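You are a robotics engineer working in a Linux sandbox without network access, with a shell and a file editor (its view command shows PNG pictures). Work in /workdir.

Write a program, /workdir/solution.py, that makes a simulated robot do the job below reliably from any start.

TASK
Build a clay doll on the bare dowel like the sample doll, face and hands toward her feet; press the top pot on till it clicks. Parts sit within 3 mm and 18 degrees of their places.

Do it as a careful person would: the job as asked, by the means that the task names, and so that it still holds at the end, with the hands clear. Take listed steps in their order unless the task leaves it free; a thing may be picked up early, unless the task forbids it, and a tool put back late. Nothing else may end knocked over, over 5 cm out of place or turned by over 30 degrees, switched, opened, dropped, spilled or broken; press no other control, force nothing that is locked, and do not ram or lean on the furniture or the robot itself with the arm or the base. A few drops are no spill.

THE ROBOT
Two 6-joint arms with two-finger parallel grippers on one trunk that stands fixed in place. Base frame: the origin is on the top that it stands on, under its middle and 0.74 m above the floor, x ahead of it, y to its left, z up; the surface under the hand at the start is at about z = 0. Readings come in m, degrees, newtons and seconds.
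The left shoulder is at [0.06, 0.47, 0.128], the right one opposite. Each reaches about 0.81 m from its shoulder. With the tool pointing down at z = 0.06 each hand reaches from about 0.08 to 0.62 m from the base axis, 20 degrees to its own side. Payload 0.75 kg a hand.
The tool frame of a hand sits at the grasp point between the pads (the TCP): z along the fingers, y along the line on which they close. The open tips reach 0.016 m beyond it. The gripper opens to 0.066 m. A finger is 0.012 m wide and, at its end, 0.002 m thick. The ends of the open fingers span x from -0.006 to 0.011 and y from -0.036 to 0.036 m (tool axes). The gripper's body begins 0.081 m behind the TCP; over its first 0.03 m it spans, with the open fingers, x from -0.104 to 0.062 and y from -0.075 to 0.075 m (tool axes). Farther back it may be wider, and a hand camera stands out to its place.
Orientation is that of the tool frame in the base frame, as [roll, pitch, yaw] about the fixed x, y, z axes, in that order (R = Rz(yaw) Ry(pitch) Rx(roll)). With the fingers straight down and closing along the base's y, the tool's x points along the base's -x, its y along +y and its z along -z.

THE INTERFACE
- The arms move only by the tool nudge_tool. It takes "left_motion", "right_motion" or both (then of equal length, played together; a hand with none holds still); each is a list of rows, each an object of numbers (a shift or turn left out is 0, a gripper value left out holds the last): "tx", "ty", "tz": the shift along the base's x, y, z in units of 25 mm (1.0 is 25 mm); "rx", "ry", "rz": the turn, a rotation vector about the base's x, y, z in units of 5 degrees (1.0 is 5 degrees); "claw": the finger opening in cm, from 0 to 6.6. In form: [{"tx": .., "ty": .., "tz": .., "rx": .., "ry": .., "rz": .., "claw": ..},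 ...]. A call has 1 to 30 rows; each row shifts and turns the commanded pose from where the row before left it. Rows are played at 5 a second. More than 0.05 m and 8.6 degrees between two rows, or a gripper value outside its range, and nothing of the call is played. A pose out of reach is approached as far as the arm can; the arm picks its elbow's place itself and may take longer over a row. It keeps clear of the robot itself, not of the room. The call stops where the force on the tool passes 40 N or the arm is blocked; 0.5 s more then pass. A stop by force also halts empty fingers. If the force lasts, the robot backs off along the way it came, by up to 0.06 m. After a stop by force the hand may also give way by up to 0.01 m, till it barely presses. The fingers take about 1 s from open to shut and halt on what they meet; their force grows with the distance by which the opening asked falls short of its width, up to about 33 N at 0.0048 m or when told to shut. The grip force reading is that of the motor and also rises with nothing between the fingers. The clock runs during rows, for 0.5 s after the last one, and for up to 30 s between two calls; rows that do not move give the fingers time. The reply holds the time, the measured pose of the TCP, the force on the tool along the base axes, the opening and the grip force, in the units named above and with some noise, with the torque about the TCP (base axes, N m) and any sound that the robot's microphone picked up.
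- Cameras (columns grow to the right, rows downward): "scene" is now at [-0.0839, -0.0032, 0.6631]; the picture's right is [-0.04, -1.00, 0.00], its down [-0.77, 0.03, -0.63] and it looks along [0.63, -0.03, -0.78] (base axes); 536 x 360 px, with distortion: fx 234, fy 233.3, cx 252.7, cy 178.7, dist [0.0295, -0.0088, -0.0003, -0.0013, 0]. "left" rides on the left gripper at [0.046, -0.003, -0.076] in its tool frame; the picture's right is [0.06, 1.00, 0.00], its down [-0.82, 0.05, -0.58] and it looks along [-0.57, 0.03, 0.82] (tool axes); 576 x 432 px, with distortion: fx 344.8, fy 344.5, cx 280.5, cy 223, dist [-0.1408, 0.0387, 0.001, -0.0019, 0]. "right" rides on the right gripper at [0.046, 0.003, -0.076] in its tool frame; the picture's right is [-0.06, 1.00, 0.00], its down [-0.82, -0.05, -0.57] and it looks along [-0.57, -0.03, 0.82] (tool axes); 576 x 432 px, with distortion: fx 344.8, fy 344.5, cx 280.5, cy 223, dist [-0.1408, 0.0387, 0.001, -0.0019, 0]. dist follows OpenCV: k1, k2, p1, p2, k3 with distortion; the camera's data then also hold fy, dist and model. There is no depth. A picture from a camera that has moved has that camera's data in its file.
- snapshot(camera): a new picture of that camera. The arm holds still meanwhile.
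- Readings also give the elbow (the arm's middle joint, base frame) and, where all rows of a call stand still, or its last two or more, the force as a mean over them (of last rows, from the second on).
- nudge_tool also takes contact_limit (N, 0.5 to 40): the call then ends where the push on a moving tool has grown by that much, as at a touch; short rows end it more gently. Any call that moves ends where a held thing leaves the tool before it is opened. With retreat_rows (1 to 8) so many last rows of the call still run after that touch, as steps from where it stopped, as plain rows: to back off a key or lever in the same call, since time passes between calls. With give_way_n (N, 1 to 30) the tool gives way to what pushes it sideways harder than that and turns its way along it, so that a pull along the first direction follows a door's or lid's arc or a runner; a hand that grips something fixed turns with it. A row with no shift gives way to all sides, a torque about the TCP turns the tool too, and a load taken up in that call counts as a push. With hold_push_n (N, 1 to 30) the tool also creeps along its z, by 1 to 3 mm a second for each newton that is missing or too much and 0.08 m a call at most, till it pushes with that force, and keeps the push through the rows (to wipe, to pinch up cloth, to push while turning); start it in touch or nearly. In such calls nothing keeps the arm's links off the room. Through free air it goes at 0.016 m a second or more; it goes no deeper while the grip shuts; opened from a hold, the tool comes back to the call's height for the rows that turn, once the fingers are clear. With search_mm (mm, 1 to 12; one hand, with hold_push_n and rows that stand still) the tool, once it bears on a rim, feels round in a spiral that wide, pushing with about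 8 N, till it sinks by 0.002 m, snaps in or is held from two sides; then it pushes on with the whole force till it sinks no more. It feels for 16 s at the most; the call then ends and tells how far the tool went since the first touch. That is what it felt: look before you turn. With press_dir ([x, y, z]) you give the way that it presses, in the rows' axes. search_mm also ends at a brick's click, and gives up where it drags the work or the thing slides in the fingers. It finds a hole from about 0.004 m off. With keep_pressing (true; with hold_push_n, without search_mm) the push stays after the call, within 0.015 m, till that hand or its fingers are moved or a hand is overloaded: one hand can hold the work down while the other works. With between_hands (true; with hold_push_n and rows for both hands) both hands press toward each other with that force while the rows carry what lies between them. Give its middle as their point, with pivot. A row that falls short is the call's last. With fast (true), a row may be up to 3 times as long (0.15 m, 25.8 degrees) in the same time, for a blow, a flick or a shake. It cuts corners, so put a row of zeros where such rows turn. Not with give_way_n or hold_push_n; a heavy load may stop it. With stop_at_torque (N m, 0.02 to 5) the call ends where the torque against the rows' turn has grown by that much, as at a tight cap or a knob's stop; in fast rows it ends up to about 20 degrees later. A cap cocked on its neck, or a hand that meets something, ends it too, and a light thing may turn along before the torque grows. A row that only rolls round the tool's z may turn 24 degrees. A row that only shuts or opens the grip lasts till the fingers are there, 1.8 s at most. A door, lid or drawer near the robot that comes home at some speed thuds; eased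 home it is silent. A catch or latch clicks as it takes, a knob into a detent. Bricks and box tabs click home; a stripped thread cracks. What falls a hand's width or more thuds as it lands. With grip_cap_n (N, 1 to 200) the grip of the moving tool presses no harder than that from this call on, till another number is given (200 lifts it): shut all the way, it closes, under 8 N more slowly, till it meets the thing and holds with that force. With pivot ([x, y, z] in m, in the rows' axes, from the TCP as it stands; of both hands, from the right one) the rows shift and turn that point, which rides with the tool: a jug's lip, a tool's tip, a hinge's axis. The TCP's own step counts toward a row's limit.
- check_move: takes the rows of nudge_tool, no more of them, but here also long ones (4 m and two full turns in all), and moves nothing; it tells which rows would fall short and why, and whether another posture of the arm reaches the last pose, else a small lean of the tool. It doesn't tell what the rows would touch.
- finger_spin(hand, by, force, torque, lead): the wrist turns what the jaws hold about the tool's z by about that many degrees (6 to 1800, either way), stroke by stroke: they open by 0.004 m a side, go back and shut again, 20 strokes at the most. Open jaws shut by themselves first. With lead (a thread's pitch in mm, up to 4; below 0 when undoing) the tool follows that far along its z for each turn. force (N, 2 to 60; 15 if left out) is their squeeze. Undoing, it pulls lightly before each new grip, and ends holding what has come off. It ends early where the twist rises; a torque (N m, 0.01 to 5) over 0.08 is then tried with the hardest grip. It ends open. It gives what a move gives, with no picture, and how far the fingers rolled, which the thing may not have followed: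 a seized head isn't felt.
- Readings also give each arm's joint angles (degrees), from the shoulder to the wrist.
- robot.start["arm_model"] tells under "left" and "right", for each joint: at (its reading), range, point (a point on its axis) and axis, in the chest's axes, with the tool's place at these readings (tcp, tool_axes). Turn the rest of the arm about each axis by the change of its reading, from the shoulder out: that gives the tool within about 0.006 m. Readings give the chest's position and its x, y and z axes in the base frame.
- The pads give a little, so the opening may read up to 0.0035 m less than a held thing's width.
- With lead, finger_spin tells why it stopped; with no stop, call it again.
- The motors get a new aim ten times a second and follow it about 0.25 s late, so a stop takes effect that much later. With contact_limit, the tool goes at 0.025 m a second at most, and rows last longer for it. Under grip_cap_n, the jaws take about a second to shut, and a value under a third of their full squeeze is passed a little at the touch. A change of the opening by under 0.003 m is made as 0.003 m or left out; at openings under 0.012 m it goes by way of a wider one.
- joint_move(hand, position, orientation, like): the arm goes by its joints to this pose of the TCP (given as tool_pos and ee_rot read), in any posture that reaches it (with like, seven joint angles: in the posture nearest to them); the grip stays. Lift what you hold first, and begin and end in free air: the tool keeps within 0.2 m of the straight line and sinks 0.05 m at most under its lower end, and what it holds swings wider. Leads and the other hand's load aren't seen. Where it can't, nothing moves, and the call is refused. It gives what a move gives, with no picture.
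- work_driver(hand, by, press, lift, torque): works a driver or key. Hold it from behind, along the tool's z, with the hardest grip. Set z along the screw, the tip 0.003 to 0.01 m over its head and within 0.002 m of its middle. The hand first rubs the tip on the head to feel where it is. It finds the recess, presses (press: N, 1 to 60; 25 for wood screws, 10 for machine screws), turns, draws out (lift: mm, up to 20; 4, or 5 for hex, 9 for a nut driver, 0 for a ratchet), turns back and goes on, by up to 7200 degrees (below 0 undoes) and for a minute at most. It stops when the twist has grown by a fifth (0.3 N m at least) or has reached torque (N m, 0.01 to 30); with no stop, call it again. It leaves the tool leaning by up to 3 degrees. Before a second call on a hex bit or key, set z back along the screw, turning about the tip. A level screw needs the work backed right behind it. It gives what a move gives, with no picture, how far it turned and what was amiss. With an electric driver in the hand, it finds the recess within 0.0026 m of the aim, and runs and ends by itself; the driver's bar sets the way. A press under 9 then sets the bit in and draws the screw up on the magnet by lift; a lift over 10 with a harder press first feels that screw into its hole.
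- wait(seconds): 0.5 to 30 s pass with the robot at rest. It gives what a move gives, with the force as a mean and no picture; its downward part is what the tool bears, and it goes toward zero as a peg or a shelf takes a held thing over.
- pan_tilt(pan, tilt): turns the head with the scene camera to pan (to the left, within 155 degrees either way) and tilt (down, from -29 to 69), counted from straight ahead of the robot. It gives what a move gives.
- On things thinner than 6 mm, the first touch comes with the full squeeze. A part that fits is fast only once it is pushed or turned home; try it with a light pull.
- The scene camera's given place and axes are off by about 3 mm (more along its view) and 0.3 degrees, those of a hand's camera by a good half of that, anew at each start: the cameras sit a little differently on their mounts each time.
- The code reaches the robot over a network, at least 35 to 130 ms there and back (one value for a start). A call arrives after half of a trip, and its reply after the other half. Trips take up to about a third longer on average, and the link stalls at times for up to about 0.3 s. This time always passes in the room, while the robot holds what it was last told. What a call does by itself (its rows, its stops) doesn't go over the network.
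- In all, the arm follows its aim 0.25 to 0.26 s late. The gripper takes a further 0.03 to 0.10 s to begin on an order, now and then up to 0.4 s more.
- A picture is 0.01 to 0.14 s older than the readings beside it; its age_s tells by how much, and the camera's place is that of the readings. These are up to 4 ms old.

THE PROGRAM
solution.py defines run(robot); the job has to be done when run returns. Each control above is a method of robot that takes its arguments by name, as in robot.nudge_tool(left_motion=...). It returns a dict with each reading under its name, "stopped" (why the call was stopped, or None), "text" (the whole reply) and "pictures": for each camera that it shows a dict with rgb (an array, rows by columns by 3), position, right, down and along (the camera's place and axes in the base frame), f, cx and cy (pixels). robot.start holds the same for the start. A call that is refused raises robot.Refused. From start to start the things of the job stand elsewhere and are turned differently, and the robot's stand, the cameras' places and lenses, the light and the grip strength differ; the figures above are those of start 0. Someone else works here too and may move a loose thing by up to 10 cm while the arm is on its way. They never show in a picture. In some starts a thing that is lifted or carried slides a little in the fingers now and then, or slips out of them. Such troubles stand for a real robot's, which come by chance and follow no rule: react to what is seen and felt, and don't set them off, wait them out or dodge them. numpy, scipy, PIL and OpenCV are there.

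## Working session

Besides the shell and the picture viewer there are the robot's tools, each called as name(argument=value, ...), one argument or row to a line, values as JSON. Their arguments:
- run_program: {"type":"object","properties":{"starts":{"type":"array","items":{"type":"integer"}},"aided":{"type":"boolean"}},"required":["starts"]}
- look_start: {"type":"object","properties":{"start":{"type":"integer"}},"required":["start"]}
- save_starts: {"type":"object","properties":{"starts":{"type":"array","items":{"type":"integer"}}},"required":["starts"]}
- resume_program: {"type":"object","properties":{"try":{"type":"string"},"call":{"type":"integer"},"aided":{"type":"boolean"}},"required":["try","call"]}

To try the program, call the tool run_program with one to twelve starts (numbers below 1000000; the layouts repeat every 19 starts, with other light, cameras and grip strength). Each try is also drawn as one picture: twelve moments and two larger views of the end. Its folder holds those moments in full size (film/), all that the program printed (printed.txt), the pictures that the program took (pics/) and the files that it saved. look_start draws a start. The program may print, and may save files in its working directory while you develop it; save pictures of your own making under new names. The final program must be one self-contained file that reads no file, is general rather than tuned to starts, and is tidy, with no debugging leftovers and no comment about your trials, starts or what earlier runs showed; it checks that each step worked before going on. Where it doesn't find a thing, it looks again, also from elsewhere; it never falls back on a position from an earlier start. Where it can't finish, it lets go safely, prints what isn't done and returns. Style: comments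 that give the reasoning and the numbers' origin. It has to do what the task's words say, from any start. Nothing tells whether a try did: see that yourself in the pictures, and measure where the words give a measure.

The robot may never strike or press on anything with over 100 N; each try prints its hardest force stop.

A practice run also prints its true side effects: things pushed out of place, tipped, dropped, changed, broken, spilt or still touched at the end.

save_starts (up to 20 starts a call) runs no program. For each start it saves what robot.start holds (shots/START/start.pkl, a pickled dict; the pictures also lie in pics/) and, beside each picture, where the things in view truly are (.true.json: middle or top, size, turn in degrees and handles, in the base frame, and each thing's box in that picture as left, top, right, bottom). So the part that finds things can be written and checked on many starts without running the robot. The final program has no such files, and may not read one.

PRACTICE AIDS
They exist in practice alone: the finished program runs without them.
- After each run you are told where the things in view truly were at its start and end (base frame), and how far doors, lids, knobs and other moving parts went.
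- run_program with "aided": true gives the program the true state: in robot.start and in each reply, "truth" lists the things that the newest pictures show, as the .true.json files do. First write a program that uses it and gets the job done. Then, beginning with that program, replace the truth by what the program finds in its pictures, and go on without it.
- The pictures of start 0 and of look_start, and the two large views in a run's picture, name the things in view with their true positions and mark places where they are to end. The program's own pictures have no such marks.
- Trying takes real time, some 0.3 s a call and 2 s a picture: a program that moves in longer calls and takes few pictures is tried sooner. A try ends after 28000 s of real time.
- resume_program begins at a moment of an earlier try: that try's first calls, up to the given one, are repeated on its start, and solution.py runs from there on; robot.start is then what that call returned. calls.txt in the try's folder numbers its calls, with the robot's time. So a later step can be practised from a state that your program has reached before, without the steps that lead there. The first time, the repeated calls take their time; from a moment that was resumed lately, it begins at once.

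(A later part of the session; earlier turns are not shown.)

```bash
cd /workdir && cat runs/016_start15/notes.txt
```

```text
zero dq [ 0.    0.02 -0.02 -0.    0.    0.  ] res [ 0.42  0.34 -0.22 -0.4   0.01  0.46] dp [0.  0.1 0. ]
zero dq [ 0.02 -0.01 -0.01  0.    0.02 -0.  ] res [ 0.4   0.34 -0.21 -0.4  -0.02  0.47] dp [-0.1  0.   0.1]
zero dq [ 0.    0.02 -0.02 -0.    0.    0.  ] res [ 0.4   0.33 -0.19 -0.4  -0.02  0.46] dp [0.  0.1 0. ]
tiny dq [ 0.    0.02 -0.02 -0.    0.    0.  ] res [ 0.39  0.31 -0.17 -0.39 -0.03  0.46] dp [0.  0.1 0. ]
tiny dq [ 0.05 -0.02  0.08 -0.15 -0.04  0.14] res [ 0.35  0.33 -0.25 -0.24  0.01  0.32] dp [-0.1  0.   0. ]
tiny dq [ 0.    0.02 -0.02 -0.    0.    0.  ] res [ 0.34  0.31 -0.23 -0.23  0.    0.32] dp [0.  0.1 0. ]
tiny dq [-0.03 -0.03  0.04  0.05 -0.12 -0.04] res [ 0.37  0.35 -0.27 -0.28  0.12  0.36] dp [0.  0.1 0. ]
tiny dq [ 0.02 -0.    0.01 -0.01  0.01  0.01] res [ 0.35  0.35 -0.27 -0.26  0.11  0.35] dp [-0.1  0.   0. ]
tiny8 dq [ 0.   -0.   -0.03  0.02  0.03 -0.03] res [ 0.35  0.36 -0.24 -0.24  0.09  0.38] dp [0.  0.  0.2]
tiny8 dq [ 0.02  0.01 -0.01 -0.01  0.02  0.02] res [ 0.33  0.35 -0.22 -0.2   0.07  0.36] dp [-0.1  0.1  0. ]
tiny8 dq [ 0.02  0.01 -0.01 -0.01  0.02  0.02] res [ 0.31  0.33 -0.21 -0.15  0.05  0.35] dp [-0.1  0.1  0. ]
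step4 +1 dq [-0.    0.01 -0.01  0.01 -0.02  0.06] res [ 0.32  0.33 -0.2   0.14  0.08  0.29] dp [0.  0.1 0. ]
step4 +1 dq [ 0.02  0.14 -0.2   0.46  0.48  0.07] res [ 0.3   0.18 -0.   -0.02 -0.4   0.23] dp [-0.6 -0.5 -1.1]
step4 +1 dq [ 0.03  0.    0.01 -0.03 -0.57  0.17] res [ 0.27  0.18 -0.01  0.31  0.16  0.06] dp [-0.4  2.   0.5]
step4 -1 dq [-0.02  0.02 -0.02  0.04 -0.11 -0.03] res [ 0.28  0.17  0.01 -0.04  0.27  0.09] dp [0.  0.4 0. ]
step4 -1 dq [ 0.01 -0.02  0.04 -0.01 -0.01  0.03] res [ 0.27  0.19 -0.03 -0.32  0.28  0.06] dp [-0.1 -0.1 -0.1]
step4 -1 dq [-0.01 -0.02  0.15 -0.65 -0.11  0.01] res [ 0.28  0.21 -0.18  0.03  0.39  0.05] dp [ 1.2 -0.3  0.7]
step5 +1 dq [-0.    0.07 -0.11  0.05  0.56 -0.05] res [ 0.28  0.14 -0.07 -0.02  0.13  0.1 ] dp [ 0.3 -1.4 -0.4]
step5 +1 dq [0. 0. 0. 0. 0. 0.] res [ 0.28  0.14 -0.07 -0.02  0.43  0.1 ] dp [0. 0. 0.]
step5 +1 dq [-0.   -0.06  0.06  0.03  0.53 -0.02] res [ 0.29  0.19 -0.13 -0.05  0.19  0.12] dp [ 0.1 -2.1 -0.5]
step5 -1 dq [ 0.04  0.01  0.   -0.06  0.11  0.07] res [ 0.24  0.18 -0.13  0.01 -0.22  0.05] dp [-0.1 -0.2 -0.1]
step5 -1 dq [-0.01  0.07 -0.06  0.   -0.32 -0.  ] res [ 0.25  0.11 -0.07  0.   -0.19  0.05] dp [0.  1.4 0.2]
step5 -1 dq [ 0.02 -0.04  0.    0.02 -0.27 -0.02] res [ 0.23  0.15 -0.07 -0.01 -0.22  0.07] dp [-0.3  0.9  0.5]
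ramp1 +1 dq [ 0.24  0.01  0.01 -0.02  0.02  0.05] res [ 0.29  0.14 -0.08  0.01 -0.23  0.03] dp [-1.5  0.9 -0.1]
ramp1 +1 dq [ 0.34 -0.01  0.01 -0.01  0.03  0.03] res [ 0.25  0.15 -0.09  0.02 -0.26 -0.01] dp [-2.2  1.2  0. ]
ramp1 +1 dq [ 0.08  0.04 -0.07  0.12 -0.26 -0.16] res [ 0.47  0.11 -0.02 -0.1  -0.    0.15] dp [-0.8  1.5  0.1]
ramp1 +1 dq [ 0.33 -0.06  0.08 -0.06  0.1   0.07] res [ 0.44  0.17 -0.1  -0.04 -0.1   0.08] dp [-2.1  0.6 -0.1]
ramp1 +1 dq [ 0.39  0.02  0.03 -0.06  0.05  0.05] res [ 0.36  0.14 -0.13  0.01 -0.15  0.03] dp [-2.4  1.3 -0.3]
ramp1 -1 dq [ 0.   -0.   -0.02  0.01  0.01 -0.02] res [ 0.06  0.15 -0.12  0.01 -0.16  0.04] dp [0.  0.  0.1]
ramp1 -1 dq [-0.04  0.01 -0.06  0.21 -0.13 -0.23] res [-0.21  0.14 -0.06 -0.21 -0.03  0.27] dp [-0.2  0.5  0. ]
ramp1 -1 dq [-0.23  0.06 -0.1   0.06  0.23 -0.07] res [-0.28  0.08  0.04 -0.26 -0.26  0.35] dp [ 1.6 -1.2 -0.1]
ramp1 -1 dq [-0.49 -0.07  0.11 -0.05 -0.24  0.06] res [-0.08  0.15 -0.07 -0.21 -0.02  0.29] dp [ 3.1 -1.6  0.1]
ramp1 -1 dq [-0.02  0.07 -0.1  -0.36  0.02  0.09] res [-0.36  0.07  0.04  0.15 -0.04  0.2 ] dp [1.  0.2 0.9]
ramp1 -1 dq [-0.43 -0.05  0.    0.1  -0.15 -0.17] res [-0.23  0.13  0.04  0.05  0.11  0.37] dp [ 2.5 -1.3  0.3]
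ramp1 -1 dq [-0.29  0.02  0.05 -0.04 -0.04  0.07] res [-0.25  0.1  -0.01  0.08  0.15  0.29] dp [ 1.9 -1.1 -0.4]
ramp2 +1 dq [-0.02  0.01  0.02 -0.08 -0.16  0.05] res [-0.23  0.39 -0.04  0.16  0.31  0.25] dp [0.2 0.4 0.1]
ramp2 +1 dq [ 0.05  0.27 -0.05 -0.14  0.25  0.37] res [-0.27  0.42  0.01  0.3   0.07 -0.12] dp [ 0.3  0.1 -1.6]
ramp2 +1 dq [-0.1   0.13  0.05  0.37 -0.31 -0.08] res [-0.18  0.6  -0.04 -0.07  0.37 -0.05] dp [-0.2  0.9 -1.8]
ramp2 +1 dq [-0.09  0.37  0.03  0.06  0.06 -0.17] res [-0.09  0.54 -0.07 -0.13  0.31  0.12] dp [ 0.7  0.2 -3.1]
ramp2 +1 dq [-0.01  0.58 -0.04 -0.    0.55 -0.  ] res [-0.07  0.26 -0.04 -0.13 -0.24  0.12] dp [ 0.7 -0.5 -4.5]
ramp2 -1 dq [-0.02 -0.05  0.05  0.02 -0.07 -0.15] res [-0.05  0.01 -0.09 -0.14 -0.17  0.27] dp [ 0.  -0.1  0. ]
ramp2 -1 dq [ 0.01  0.01 -0.   -0.22 -0.06  0.13] res [-0.06 -0.3  -0.09  0.08 -0.11  0.14] dp [0.4 0.2 0.5]
ramp2 -1 dq [-0.02  0.   -0.08  0.36  0.17 -0.06] res [-0.04 -0.6  -0.01 -0.28 -0.27  0.2 ] dp [-0.5 -0.3 -0.4]
ramp2 -1 dq [ 0.03 -0.03 -0.03 -0.08  0.01  0.09] res [-0.07 -0.87  0.02 -0.2  -0.28  0.11] dp [0.  0.1 0.6]
ramp2 -1 dq [-0.05 -0.38  0.    0.06 -0.1  -0.09] res [-0.02 -0.8   0.02 -0.27 -0.18  0.21] dp [-0.1 -0.7  2.7]
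ramp2 -1 dq [ 0.01 -0.21 -0.03 -0.09  0.04  0.1 ] res [-0.04 -0.89  0.05 -0.17 -0.22  0.1 ] dp [ 0.  -0.5  1.9]
ramp2 -1 dq [ 0.01 -0.51  0.01 -0.   -0.03 -0.04] res [-0.05 -0.69  0.04 -0.17 -0.19  0.15] dp [-0.4 -1.1  3.7]
ramp3 +1 dq [-0.02 -0.18  0.28 -0.24 -0.19  0.31] res [-0.03 -0.51  0.06  0.07 -0.   -0.16] dp [ 0.2 -0.7  0.1]
ramp3 +1 dq [-0.02  0.01  0.2   0.12  0.25 -0.01] res [-0.01 -0.52  0.15 -0.05 -0.25 -0.15] dp [-0.2 -1.4 -1.9]
ramp3 +1 dq [ 0.02 -0.04  0.33 -0.04 -0.1   0.08] res [-0.03 -0.48  0.12 -0.01 -0.15 -0.23] dp [-0.4 -0.6 -1.7]
ramp3 +1 dq [-0.02 -0.06  0.51 -0.25 -0.19  0.01] res [-0.02 -0.42 -0.09  0.24  0.04 -0.25] dp [ 0.1 -1.1 -2.3]
ramp3 +1 dq [ 0.03 -0.01  0.14  0.18 -0.08 -0.06] res [-0.05 -0.41  0.07  0.05  0.11 -0.18] dp [-0.7  0.  -1.2]
ramp3 -1 dq [-0.02  0.03 -0.04  0.17  0.2  -0.24] res [-0.03 -0.44 -0.19 -0.12 -0.08  0.06] dp [-0.1 -0.5 -0.5]
ramp3 -1 dq [-0.01 -0.03 -0.01 -0.08 -0.03  0.07] res [-0.02 -0.41 -0.48 -0.04 -0.05 -0.02] dp [0.2 0.  0.5]
ramp3 -1 dq [-0.02 -0.01 -0.2  -0.    0.08 -0.08] res [ 0.   -0.39 -0.58 -0.04 -0.13  0.06] dp [0.3 0.2 1.4]
ramp3 -1 dq [ 0.03 -0.04 -0.09 -0.2  -0.17  0.3 ] res [-0.03 -0.35 -0.78  0.16  0.04 -0.24] dp [0.2 0.8 1.5]
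ramp3 -1 dq [ 0.02  0.02 -0.47  0.    0.16 -0.  ] res [-0.05 -0.38 -0.62  0.16 -0.13 -0.24] dp [0.3 0.9 2.8]
ramp3 -1 dq [-0.03 -0.07 -0.4   0.07 -0.26 -0.09] res [-0.02 -0.3  -0.52  0.1   0.14 -0.15] dp [0.2 1.7 3.3]
ramp3 -1 dq [ 0.02  0.02 -0.07 -0.11  0.06 -0.09] res [-0.04 -0.33 -0.75  0.21  0.08 -0.06] dp [0.2 0.1 0.5]
dither dq [-0.24 -0.14 -0.46  0.29  0.01 -0.1 ] res [ 0.2  -0.19 -0.28 -0.09  0.08  0.05] dp [1.2 0.  3.5]
dither dq [ 0.09 -0.05 -0.01 -0.14 -0.17  0.15] res [ 0.11 -0.14 -0.27  0.05  0.24 -0.1 ] dp [-0.4  0.8  0.9]
dither dq [ 0.21  0.06  0.21 -0.19 -0.    0.33] res [-0.1  -0.19 -0.48  0.24  0.25 -0.43] dp [-1.1  0.4 -1.4]
```

```bash
cd /workdir && wc -l src/*.py dev/*.py && cat src/a_geometry.py src/b_shapes.py
```

```text
   105 src/a_geometry.py
   143 src/b_shapes.py
   267 src/c_vision.py
   201 src/d_arm.py
   275 src/e_bench.py
   180 src/f_find.py
   126 src/g_plan.py
   116 src/h_build.py
     9 src/z_run.py
    66 dev/ba.py
    34 dev/base0.py
    76 dev/base1.py
    61 dev/base2.py
    23 dev/boxcal.py
    35 dev/cal0.py
    24 dev/colstat.py
    25 dev/colstat2.py
    21 dev/dry.py
    16 dev/exp1.py
    24 dev/exp2.py
    31 dev/exp3.py
    39 dev/fiterr.py
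    50 dev/fitfinger.py
    81 dev/fitshape.py
    21 dev/joints.py
    26 dev/kin0.py
    49 dev/lib.py
    11 dev/load.py
    15 dev/mont.py
    12 dev/plot.py
    46 dev/shapes_tpl.py
    10 dev/show.py
     5 dev/sub.py
     3 dev/t.py
    23 dev/t_detect.py
    27 dev/t_plan.py
    55 dev/tail.py
    68 dev/vis0.py
  2399 total
from copy import copy

import cv2
import numpy as np
from scipy.sparse.csgraph import dijkstra
from scipy.spatial.transform import Rotation

MM = 0.001
DEG = np.pi / 180


# ---------------------------------------------------------------------------------- geometry
# A pose is a 4 x 4 matrix.  Lengths are in metres and angles in radians unless marked.

def turn(axis, angle):
    """Pose(s) that turn about the x (0), y (1) or z (2) axis."""
    c, s = np.cos(angle), np.sin(angle)
    i, j = (axis + 1) % 3, (axis + 2) % 3
    T = np.zeros(np.shape(angle) + (4, 4))
    T[..., axis, axis] = T[..., 3, 3] = 1
    T[..., i, i], T[..., i, j], T[..., j, i], T[..., j, j] = c, -s, s, c
    return T


def shift(x, y, z):
    T = np.eye(4)
    T[:3, 3] = x, y, z
    return T


def pose_of(position, axes):
    T = shift(*position)
    T[:3, :3] = axes
    return T


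def apply(T, points):
    return points @ np.swapaxes(T[..., :3, :3], -1, -2) + T[..., None, :3, 3]


def moved(T, step):
    """T shifted by step[:3] and turned about its own origin by the rotation vector step[3:]."""
    return pose_of(T[:3, 3] + step[:3], cv2.Rodrigues(np.array(step[3:], float))[0] @ T[:3, :3])


def step_to(A, B):
    """The step for which moved(A, step) is B."""
    return np.r_[B[:3, 3] - A[:3, 3], Rotation.from_matrix(B[:3, :3] @ A[:3, :3].T).as_rotvec()]


def raised(T, height):
    return shift(0, 0, height) @ T


def bearing(vector):
    return np.arctan2(vector[1], vector[0])


def tilt_of(T):
    return np.arccos(np.clip(T[2, 2], -1, 1))


def wrapped(angle):
    return (angle + np.pi) % (2 * np.pi) - np.pi


def pointing(heading, pitch):
    """Tool axes for fingers that point along `heading`, `pitch` below level, camera underneath."""
    return turn(2, heading) @ turn(1, np.pi / 2 + pitch)


inv = np.linalg.inv
norm = np.linalg.norm


# -------------------------------------------------------------------------------- kinematics
# Link lengths and joint ranges are those of robot.start["arm_model"], with the ranges drawn in
# by a few degrees.  Both arms are described with the same sense of turning.

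SHOULDERS = {"right": shift(0.06, -0.47, 0.128), "left": shift(0.06, 0.47, 0.128)}
UPPER_ARM, FOREARM, HAND = (0.0595, 0, 0.3), 0.3, 0.1997
JOINTS_LOW = np.array([-165, -95, 25, -160, 14, -160]) * DEG    # joint 5 stays off its singular zero
JOINTS_HIGH = np.array([165, 64, 165, 160, 118, 160]) * DEG


def links(side, q):
    """Poses of the elbow, the wrist and the tool for joint angles q (..., 6)."""
    q = np.moveaxis(q, -1, 0)
    elbow = SHOULDERS[side] @ turn(2, q[0]) @ turn(1, q[1]) @ shift(*UPPER_ARM)
    wrist = elbow @ turn(1, q[2]) @ shift(0, 0, FOREARM)
    tool = wrist @ turn(2, q[3]) @ turn(1, q[4]) @ turn(2, q[5]) @ shift(0, 0, HAND)
    return elbow, wrist, tool


def joints_for(side, T):
    """Joint angles (elbow up, joint 5 positive) for tool poses (..., 4, 4); NaN out of reach."""
    x, y, z = np.moveaxis(T[..., :3, 3] - HAND * T[..., :3, 2] - SHOULDERS[side][:3, 3], -1, 0)
    out, upper, kink = np.hypot(x, y), norm(UPPER_ARM), np.arctan2(UPPER_ARM[0], UPPER_ARM[2])
    cosine = (out ** 2 + z ** 2 - upper ** 2 - FOREARM ** 2) / (2 * upper * FOREARM)
    bend = np.arccos(np.where(np.abs(cosine) <= 1, cosine, np.nan))
    q1, q3 = np.arctan2(y, x), bend + kink
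    q2 = np.arctan2(out, z) - np.arctan2(FOREARM * np.sin(bend), upper + FOREARM * np.cos(bend)) - kink
    M = turn(1, -q2 - q3) @ turn(2, -q1) @ T
    return np.stack([q1, q2, q3, np.arctan2(M[..., 1, 2], M[..., 0, 2]),
                     np.arccos(np.clip(M[..., 2, 2], -1, 1)), np.arctan2(M[..., 2, 1], -M[..., 2, 0])], -1)


# ------------------------------------------------------------------------------------ shapes
# Every thing is a list of convex, evenly coloured pieces.  Its origin is the middle of its
# underside, z is the dowel's direction and x the way the doll faces.  The numbers are in mm:
# overall sizes as listed for the things, profiles fitted to close-ups of them.

class Piece:
    """A convex solid or, with `normals`, a patch of surface that shows from its outer side only."""

    def __init__(self, colour, points, normals=None):
        self.colour, self.points, self.normals = colour, np.array(points, float) * MM, normals
        self.centre = (self.points.min(0) + self.points.max(0)) / 2


def rings(profile, count=48):
    a = np.arange(count) * 2 * np.pi / count
    return np.vstack([np.c_[r * np.cos(a), r * np.sin(a), np.full(count, z)] for r, z in profile])


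def lathe(colour, *profile):
    """A turned body through the given (radius, height) pairs."""
    return Piece(colour, rings(profile))


def disc(colour, radius, z, facing=1):
    """A flat face, seen only from above (facing 1) or from below (-1)."""
    return Piece(colour, rings([(radius, z)]), np.array([0, 0, facing]))


def ball(colour, centre, radii):
    a = np.linspace(0, np.pi, 13)
    return Piece(colour, centre + rings(zip(np.sin(a), np.cos(a)), 24) * radii)


def rod(colour, start, end, radius):
    axis = np.subtract(end, start)
    axes = Rotation.align_vectors([axis], [[0, 0, 1]])[0]
    return Piece(colour, start + axes.apply(rings([(radius, 0), (radius, norm(axis))], 16)))


def mirrored(*pieces):
    return list(pieces) + [Piece(p.colour, p.points * [1, -1, 1] / MM) for p in pieces]


def ends(colour, bottom_radius, top_radius, height):
    """The flat top and underside of a part, each with the mouth of the bore."""
    return [disc(colour, top_radius, height), disc("black", 3.5, height + 0.05),
            disc(colour, bottom_radius, 0, -1), disc("black", 3.5, -0.05, -1)]


def bulge(radius, middle, half_height, bottom, top):
    """Profile of a spheroid between two heights."""
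    return [(radius * np.sqrt(1 - ((z - middle) / half_height) ** 2), z) for z in np.linspace(bottom, top, 9)]


def face(profile):
    """The painted face, 68 degrees to either side, drawn at the depth of the slice that it lies on."""
    points = np.array([(r * np.cos(a), r * np.sin(a), z) for r, z in profile for a in np.linspace(-68, 68, 29) * DEG])
    patch = Piece("tan", points, points - [0, 0, SKULL[1]])
    patch.centre = lathe("tan", *profile).centre
    return patch


SKULL = 19.7, 18.4, 20.4
SHOULDER, SLEEVE, ELBOW, WRIST = (0, 15.6, 28.5), (2.9, 19.1, 19.1), (9.2, 19.2, 12.1), (22.5, 2.8, 21.4)
SHAPES = {
    "skirt": [lathe("red", (28.6, 7.6), (28, 12), (26.6, 22), (23, 34)),
              lathe("gold", (28.6, 1.8), (28.6, 7.6)), lathe("red", (27, 0), (28.5, 1.8)), *ends("red", 27, 23, 34)],
    "frill": [lathe("yellow", (24.6, 6), (23.9, 11), (21.6, 18), (16.7, 24), (13.3, 28)),
              lathe("green", (24.6, 2.3), (24.6, 6)), lathe("yellow", (23.1, 0), (24.6, 2.3)),
              *ends("yellow", 23.1, 13.3, 28)],
    "bodice": [lathe("teal", (11.8, 0), (13.5, 10), (15, 22), (15, 31), (9.4, 36)),
               *mirrored(rod("teal", SHOULDER, SLEEVE, 4.7), rod("tan", SLEEVE, ELBOW, 3.6), ball("tan", ELBOW, 3.6),
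                         rod("tan", ELBOW, WRIST, 3.6), rod("tan", WRIST, (22.5, 2.8, 28.4), 3.6)),
               *ends("teal", 11.8, 9.4, 36)[1:]],
    "necklace": [lathe("gold", (11.4, 0), (12, 0.7), (12, 3.4)), lathe("white", (12, 3.4), (13.6, 4.5), (12, 5.6)),
                 lathe("gold", (12, 5.6), (12, 8.3), (11.4, 9)), *ends("gold", 11.4, 11.4, 9)],
    "head": [lathe("black", *bulge(*SKULL, 4.8, 25.3)), face(bulge(*SKULL, 4.8, 25.3)),
             lathe("black", *bulge(*SKULL, 25.3, 34.2)), lathe("tan", *bulge(*SKULL, 34.2, 36)),
             lathe("tan", *bulge(*SKULL, 0, 4.8)), ball("black", (-24.4, 0, 17.7), (7.7, 9.1, 9.2)),
             *ends("tan", 8.5, 10, 36)[1::2]],
    "pad": [lathe("purple", (14.2, 0), (14.9, 0.8), (14.9, 8.2), (14.2, 9)), *ends("purple", 14.2, 14.2, 9)],
    "large pot": [lathe("orange", *bulge(21.2, 13.4, 14.9, 0, 26.3)), lathe("orange", (11.5, 26.3), (13.8, 32)),
                  *ends("orange", 9.3, 13.8, 32)],
    "small pot": [lathe("green", *bulge(14.7, 10, 11.9, 0, 20.6)), lathe("green", (7.7, 20.6), (10.5, 25)),
                  disc("green", 10.5, 25), *ends("green", 8, 10.5, 25)[2:]],
}
ORDER = list(SHAPES)                                    # as on the sample, from the bottom up
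FACING = ("bodice", "head")                             # the others are round
HEIGHTS = dict(zip(ORDER, np.array([34, 28, 36, 9, 36, 9, 32, 25]) * MM))
BASE_HEIGHT, DOWEL_TOP = 16 * MM, 213.4 * MM            # above the underside of the stand
SEATS = dict(zip(ORDER, BASE_HEIGHT + np.cumsum([0] + list(HEIGHTS.values()))))
BOARD = np.array([190, 600, 9]) * MM

BASE = [lathe("white", (45, 0), (45, 16)), disc("white", 45, 16),
        *mirrored(ball("tan", (36.4, 7.9, 18.4), (6.2, 5.8, 2.9)))]                                 # the feet


def doll(count):
    """The stand with the first `count` parts on it, and what still shows of its dowel."""
    pieces = list(BASE)
    for name in ORDER[:count]:
        for piece in SHAPES[name]:
            pieces.append(copy(piece))
            pieces[-1].points, pieces[-1].centre = (p + [0, 0, SEATS[name]] for p in (piece.points, piece.centre))
    if count < len(ORDER):
        shaft = [(3, z) for z in np.linspace(SEATS[ORDER[count]] / MM, 212.4, 12)]
        pieces.append(Piece("wood", rings(shaft + [(2, 213.4)], 24)))
    return [piece for piece in pieces if piece.colour != "black" or piece.normals is None]


SHAPES["stand"], SHAPES["sample"] = doll(0), doll(len(ORDER))
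SHAPES["board"] = [Piece("grey", [(x, y, 9) for x in np.linspace(-95, 95, 11) for y in np.linspace(-300, 300, 31)])]

# One finger in the tool frame, its pad at y = 0: the outline that the hand's own camera sees.
FINGER = np.array([(8.8, 0, 15.2), (-1.5, 0, 15.2), (8.8, 0.4, 15.2), (-1.5, 0.4, 15.2),
                   (21, 6.8, -55), (-26.6, 6.8, -55), (22.6, 31, -55), (-15.4, 31, -55)])


def fingers(opening):
    return mirrored(Piece("black", FINGER + [0, opening / 2 / MM, 0]))


class Thing:
    """A shape at a pose.  `give` says how far (x, y, z, and about x, y, z) a fit may move it from `home`."""

    def __init__(self, name, pose, give=None, pieces=None):
        self.name, self.pieces = name, pieces or SHAPES[name]
        self.pose = self.home = pose
        self.give = give

    @property
    def centre(self):
        return self.pose[:3, 3] + self.pose[:3, 2] * HEIGHTS.get(self.name, 0) / 2


def leeway(sideways, up, tilt, yaw):
    """Standard deviations of a pose, from mm and degrees."""
    return np.array([sideways * MM, sideways * MM, up * MM, tilt * DEG, tilt * DEG, yaw * DEG])


STANDING, LOOSE = leeway(20, 0.2, 0.2, 30), leeway(10, 10, 15, 30)
```

```bash
cd /workdir && cat src/c_vision.py
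```

```text
# ------------------------------------------------------------------------------------ vision
# Hue and its spread (degrees) and the saturation from which a colour counts, read from pictures
# that were balanced on the grey board.  The bare table has hue 36 and saturation 0.22.
HUES = {"red": (358, 9, 0.30), "orange": (19, 5, 0.55), "tan": (28, 5, 0.34), "wood": (35, 5, 0.24),
        "gold": (43, 5, 0.32), "yellow": (49, 6, 0.58), "green": (130, 22, 0.26), "teal": (182, 16, 0.26),
        "purple": (270, 22, 0.22), "table": (36, 12, 0.15)}
TABLE_TINT = np.array([1.20, 1.09, 0.94])               # the table's colour over the board's


def ramp(x, start, end):
    return np.clip((x - start) / (end - start), 0, 1)


def likeness(hsv, colour):
    """How well each pixel fits a named colour, from 0 to 1."""
    hue, saturation, value = hsv[..., 0], hsv[..., 1], hsv[..., 2]
    if colour == "black":
        return ramp(value, 0.6, 0.3)
    if colour == "grey":
        return ramp(saturation, 0.18, 0.08) * ramp(value, 0.3, 0.5)
    if colour == "white":
        return ramp(saturation, 0.24, 0.14) * ramp(value, 0.6, 1.6)
    middle, spread, least = HUES[colour]
    off = (hue - middle + 180) % 360 - 180
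    return np.exp(-0.5 * (off / spread) ** 2) * ramp(saturation, least - 0.08, least + 0.08)


class View:
    """One undistorted picture, the pose of its camera and the things that stood before it."""

    def __init__(self, picture, tint):
        height, width = picture["rgb"].shape[:2]
        self.f = picture["f"]
        self.size = np.array([width + 80, height + 60])         # room for the straightened corners
        self.middle = np.array([picture["cx"] + 40, picture["cy"] + 30])
        lens = np.array([[self.f, 0, picture["cx"]], [0, picture.get("fy", self.f), picture["cy"]], [0, 0, 1]])
        ideal = np.array([[self.f, 0, self.middle[0]], [0, self.f, self.middle[1]], [0, 0, 1]])
        u, v = cv2.initUndistortRectifyMap(lens, np.array(picture.get("dist", np.zeros(5))), None, ideal,
                                           tuple(self.size), cv2.CV_32FC1)
        self.inside = (u > 2) & (u < width - 3) & (v > 2) & (v < height - 3)
        self.inside[[0, -1]] = self.inside[:, [0, -1]] = False
        smooth = cv2.GaussianBlur(picture["rgb"].astype(np.float32), (0, 0), 0.6)
        self.rgb = cv2.remap(smooth, u, v, cv2.INTER_CUBIC, borderMode=cv2.BORDER_REPLICATE).clip(1, None)
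        self.balance(tint)
        self.told = pose_of(picture["position"], Rotation.from_matrix(
            np.transpose([picture[axis] for axis in ("right", "down", "along")])).as_matrix())
        self.arm, self.q, self.hand, self.things = None, None, None, []
        self.slack, self.give = np.zeros(6), leeway(3, 3, 0.3, 0.3)    # the scene camera's stated error

    def balance(self, tint):
        self.rgb /= np.float32(tint)
        self.hsv = cv2.cvtColor(self.rgb, cv2.COLOR_RGB2HSV)

    @property
    def pose(self):
        return moved(self.arm.tool_at(self.q) @ self.arm.mount if self.arm else self.told, self.slack)

    def pixels(self, local):
        return self.middle + self.f * local[..., :2] / np.maximum(local[..., 2:], 1e-3)

    def project(self, points):
        return self.pixels(apply(inv(self.pose), points))

    def lookup(self, image, uv, outside):
        u, v = np.moveaxis(np.clip(np.round(uv), 0, self.size - 1).astype(int), -1, 0)
        return np.where(self.inside[v, u], image[v, u], outside)

    def paint(self, things):
        """Draw the things from far to near, and the camera's own fingers over them.

        Returns, for each pixel, the index of the piece that shows there (-1: none), and for each
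        piece (thing, piece, corners of its outline in the thing's frame, the same in the camera's).
        """
        to_camera, found = inv(self.pose), []
        placed = [(thing, to_camera @ thing.pose) for thing in things]
        if self.hand and self.hand not in things:
            placed.append((self.hand, inv(self.arm.mount)))
        for thing, T in placed:
            for piece in thing.pieces:
                centre = T[:3, :3] @ piece.centre + T[:3, 3]
                local = apply(T, piece.points)
                facing = piece.normals is None or (piece.normals @ T[:3, :3].T * local).sum(1) < 0
                ahead = np.flatnonzero((local[:, 2] > 0.01) & facing)
                uv = self.pixels(local[ahead]).astype(np.float32)
                if len(uv) < 3 or (uv.max(0) < 0).any() or (uv.min(0) > self.size).any():
                    continue
                hull = ahead[cv2.convexHull(uv, returnPoints=False)[:, 0]]
                distance = {"board": np.inf, "fingers": 0}.get(thing.name, norm(centre))
                found.append((distance, (thing, piece, piece.points[hull], local[hull])))
        drawn = [entry for _, entry in sorted(found, key=lambda pair: -pair[0])]
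        index = np.full(self.inside.shape, -1, np.int16)
        for k, (_, _, _, local) in enumerate(drawn):
            cv2.fillConvexPoly(index, np.round(self.pixels(local) * 8).astype(np.int32), k, shift=3)
        return index, drawn

    def outline(self, index, drawn, k):
        """Points spaced along the visible outline of piece k: model point, pixel, outward normal."""
        thing, piece, corners, local = drawn[k]
        uv = self.pixels(local)
        sides = np.roll(uv, -1, 0) - uv
        lengths = norm(sides, axis=1) + 1e-9
        run = np.r_[0, np.cumsum(lengths)]
        along = np.arange(1.5, run[-1], np.clip(run[-1] / 60, 3, 7))
        a = np.searchsorted(run, along) - 1
        b, t = (a + 1) % len(uv), ((along - run[a]) / lengths[a])[:, None]
        at, normal = uv[a] + t * sides[a], sides[a, ::-1] * [1, -1] / lengths[a, None]
        t = t * local[a, 2:] / (t * local[a, 2:] + (1 - t) * local[b, 2:])      # perspective
        beyond = self.lookup(index, at + 3 * normal, k + 1)
        shows = (self.lookup(index, at - 1.2 * normal, -1) == k) & (beyond <= k)
        if piece.normals is None:           # solids of one colour run into each other without an edge
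            shows &= ~np.isin(beyond, [j for j, (t, p, _, _) in enumerate(drawn) if t is thing and p.colour == piece.colour])
        return (corners[a] + t * (corners[b] - corners[a]))[shows], at[shows], normal[shows]

    def find_edges(self, at, normal, colour, reach):
        """Look along each normal for the sharpest change, preferring one at which `colour` ends.

        Returns the offsets in pixels and a weight for each (0: no edge there).
        """
        s = np.arange(-reach - 2.5, reach + 2.6, 0.5)
        grid = (at[:, None] + normal[:, None] * s[:, None]).astype(np.float32)
        rgb = cv2.remap(self.rgb, grid[..., 0], grid[..., 1], cv2.INTER_LINEAR, borderMode=cv2.BORDER_REPLICATE)
        like = likeness(cv2.cvtColor(rgb, cv2.COLOR_RGB2HSV), colour)
        ending = np.clip(like[:, :-10] + like[:, 2:-8] - like[:, 8:-2] - like[:, 10:], 0, 2) / 2
        change = norm(rgb[:, 2:] - rgb[:, :-2], axis=2) / (rgb.mean((1, 2))[:, None] + 0.2)
        before, here, after, s = change[:, 3:-5], change[:, 4:-4], change[:, 5:-3], s[5:-5]
        merit = np.sqrt(here) * (ending + 0.2) * np.exp(-0.5 * (s / reach) ** 2)
        merit *= (here >= before) & (here > after) & (here > 0.03)
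        best = np.arange(len(at)), merit.argmax(1)
        vertex = 0.25 * (before - after)[best] / np.minimum((before - 2 * here + after)[best], -1e-6)
        weight = (merit[best] > 0) * ramp(here[best], 0.02, 0.12) * (0.4 + 0.6 * ramp(ending[best], 0, 0.5))
        return s[best[1]] + np.clip(vertex, -0.5, 0.5), weight

    def turn_onto(self, things):
        """Turn the camera, by up to 9 degrees, so that the things' bold colours lie where they show."""
        angles = np.arange(-9, 9.1, 0.5) * DEG
        turns = Rotation.from_rotvec(np.stack(np.meshgrid(angles, angles, angles[::3]), -1).reshape(-1, 3))
        score = 0
        for colour in ("red", "yellow", "teal", "purple", "orange", "green"):
            marks = [apply(t.pose, p.centre[None])[0] for t in things for p in t.pieces
                     if p.colour == colour and p.normals is None and np.ptp(p.points[:, 2]) > 8 * MM]
            blurred = cv2.GaussianBlur(likeness(self.hsv, colour), (0, 0), 10)
            local = apply(inv(self.pose), np.array(marks)) @ turns.as_matrix()
            score = score + self.lookup(blurred, self.pixels(local), 0).sum(1)
        self.slack = self.slack + np.r_[0, 0, 0, self.pose[:3, :3] @ turns[int(np.argmax(score))].as_rotvec()]

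    def in_hand(self, held):
        """The same picture described in the tool frame; the fingers hide nothing that lies between them."""
        view = copy(self)
        view.arm, view.hand, view.told, view.things = None, None, self.arm.mount, [held]
        view.slack, view.give = np.zeros(6), np.full(6, 1e-6)
        return view

    def sightings(self, wanted, reach):
        """Edges of the wanted things: for each, rows of model point, plane through the camera, weight."""
        index, drawn = self.paint(self.things)
        rows = {}
        for k, (thing, piece, _, _) in enumerate(drawn):
            if thing in wanted:
                points, at, normal = self.outline(index, drawn, k)
                if len(points):
                    offset, weight = self.find_edges(at, normal, piece.colour, reach)
                    plane = np.c_[normal, -(((at - self.middle) * normal).sum(1) + offset) / self.f]
                    rows.setdefault(thing, []).append(np.c_[points, plane, weight])
        return {thing: np.vstack(found) for thing, found in rows.items()}


def misfit(view, camera, thing, rows):
    """Distances in pixels from model points to their edges, and their gradients in space."""
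    points = apply(thing.pose, rows[:, :3])
    rays = points - camera[:3, 3]
    gradient = rows[:, 3:6] @ camera[:3, :3].T * (view.f / (rays @ camera[:3, 2]))[:, None]
    error = (gradient * rays).sum(1)
    return error, gradient - np.outer(error / (rays @ camera[:3, 2]), camera[:3, 2]), points


def adjust(views, things, reaches, arm=None):
    """Move the things, the cameras (within their slack) and an arm's errors till the outlines fit.

    Edges are sought within each of `reaches` pixels in turn.  The fit is Gauss-Newton with Cauchy
    weights, so that shadows, glare and whatever hides a thing count for little.  Returns for each
    thing the share of its outline that lies within a pixel of an edge.
    """
    column = {key: 6 * k for k, key in enumerate(things + views)}
    last = 6 * len(column)
    give = np.concatenate([key.give for key in column] + ([ARM_GIVE] if arm else []))
    for reach in reaches:
        seen = [(view, view.sightings(things, reach)) for view in views]
        for scale in (reach / 2, reach / 3, reach / 4):
            state = np.concatenate([step_to(t.home, t.pose) for t in things] + [v.slack for v in views]
                                   + ([arm.errors] if arm else []))
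            hessian, slope = np.diag(give ** -2.0), state / give ** 2
            tally = {thing: np.array([0, 1e-9]) for thing in things}
            for view, found in seen:
                camera, with_arm = view.pose, arm is not None and view.arm is arm
                sway = arm.camera_sway(view.q) if with_arm else None
                for thing, rows in found.items():
                    error, gradient, points = misfit(view, camera, thing, rows)
                    tally[thing] += np.sum((np.abs(error) < 1) & (rows[:, 6] > 0.2)), len(rows)
                    by_camera = -np.c_[gradient, np.cross(points - camera[:3, 3], gradient)]
                    J = np.c_[gradient, np.cross(points - thing.pose[:3, 3], gradient), by_camera]
                    used = np.r_[column[thing]:column[thing] + 6, column[view]:column[view] + 6]
                    if with_arm:
                        J, used = np.c_[J, by_camera @ sway], np.r_[used, last:len(give)]
                    # Edges are good to half a pixel, but neighbours err alike: at most 40 count in full.
                    weight = rows[:, 6] / (1 + (error / scale) ** 2) * min(1, 40 / len(rows)) / 0.5 ** 2
                    hessian[np.ix_(used, used)] += J.T @ (J * weight[:, None])
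                    slope[used] += J.T @ (weight * error)
            step = -np.linalg.solve(hessian, slope)
            for thing in things:
                thing.pose = moved(thing.pose, step[column[thing]:][:6])
            for view in views:
                view.slack = view.slack + step[column[view]:][:6]
            if arm:
                arm.errors = arm.errors + step[last:]
    return {thing: good / count for thing, (good, count) in tally.items()}


# --------------------------------------------------------------------------------- detection
GRID = np.stack(np.meshgrid(np.arange(-0.05, 0.70, 0.003), np.arange(-0.55, 0.55, 0.003)), -1).reshape(-1, 2)


def spot_scores(view, colour, points, radius, hidden=None):
    """For each point: how much better a blob of that radius there fits the colour than its surroundings.

    NaN where the point is out of the picture or mostly hidden.
    """
    shows = np.float32(view.inside if hidden is None else view.inside & ~hidden)
    sums = cv2.integral(np.dstack([likeness(view.hsv, colour) * shows, shows]), sdepth=cv2.CV_64F)
    local = apply(inv(view.pose), points)
    uv, size = view.pixels(local) + 0.5, view.f * radius / np.maximum(local[:, 2:], 0.03)

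    def box(half):
        (u0, v0), (u1, v1) = (np.clip(np.round(uv + s * half), 0, view.size).astype(int).T for s in (-1, 1))
        return sums[v1, u1] - sums[v0, u1] - sums[v1, u0] + sums[v0, u0]

    inner = box(0.8 * size)
    outer = box(1.7 * size) - box(1.15 * size)
    score = inner[:, 0] / (inner[:, 1] + 1) - outer[:, 0] / (outer[:, 1] + 1)
    return np.where(inner[:, 1] > 0.5 * (1.6 * size[:, 0]) ** 2, score, np.nan)


def find_board(view):
    """The board's pose: the rectangle of its size that is grey inside and has table all round."""
    cell, best = 0.005, (-np.inf, None)
    steps = np.arange(-110, 111) * cell
    plan = np.dstack([*np.meshgrid(steps, steps, indexing="ij"), np.zeros((221, 221))])
    maps = np.dstack([likeness(view.hsv, "grey"), likeness(view.hsv, "table")])
    inner = np.round(BOARD[1::-1] / cell).astype(int)
    for yaw in np.arange(-90, 90, 1.5) * DEG:
        frame = shift(0.3, 0, BOARD[2]) @ turn(2, yaw)
        uv = view.project(apply(frame, plan))
        grey, table = (np.float32(view.lookup(maps[..., k], uv, 0)) for k in (0, 1))
        around = cv2.boxFilter(table, -1, tuple(inner + 8), normalize=False) \
            - cv2.boxFilter(table, -1, tuple(inner), normalize=False)
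        score = cv2.boxFilter(grey, -1, tuple(inner)) * around
        if score.max() > best[0]:
            best = score.max(), frame @ shift(*plan.reshape(-1, 3)[score.argmax()]) @ shift(0, 0, -BOARD[2])
    return best[1]


def median_colour(view, points, hidden=None):
    uv = view.project(points)
    shows = view.lookup(view.inside if hidden is None else ~hidden, uv, False)
    u, v = np.round(uv[shows]).astype(int).T
    return np.median(view.rgb[v, u], 0) if len(u) > 20 else None
```

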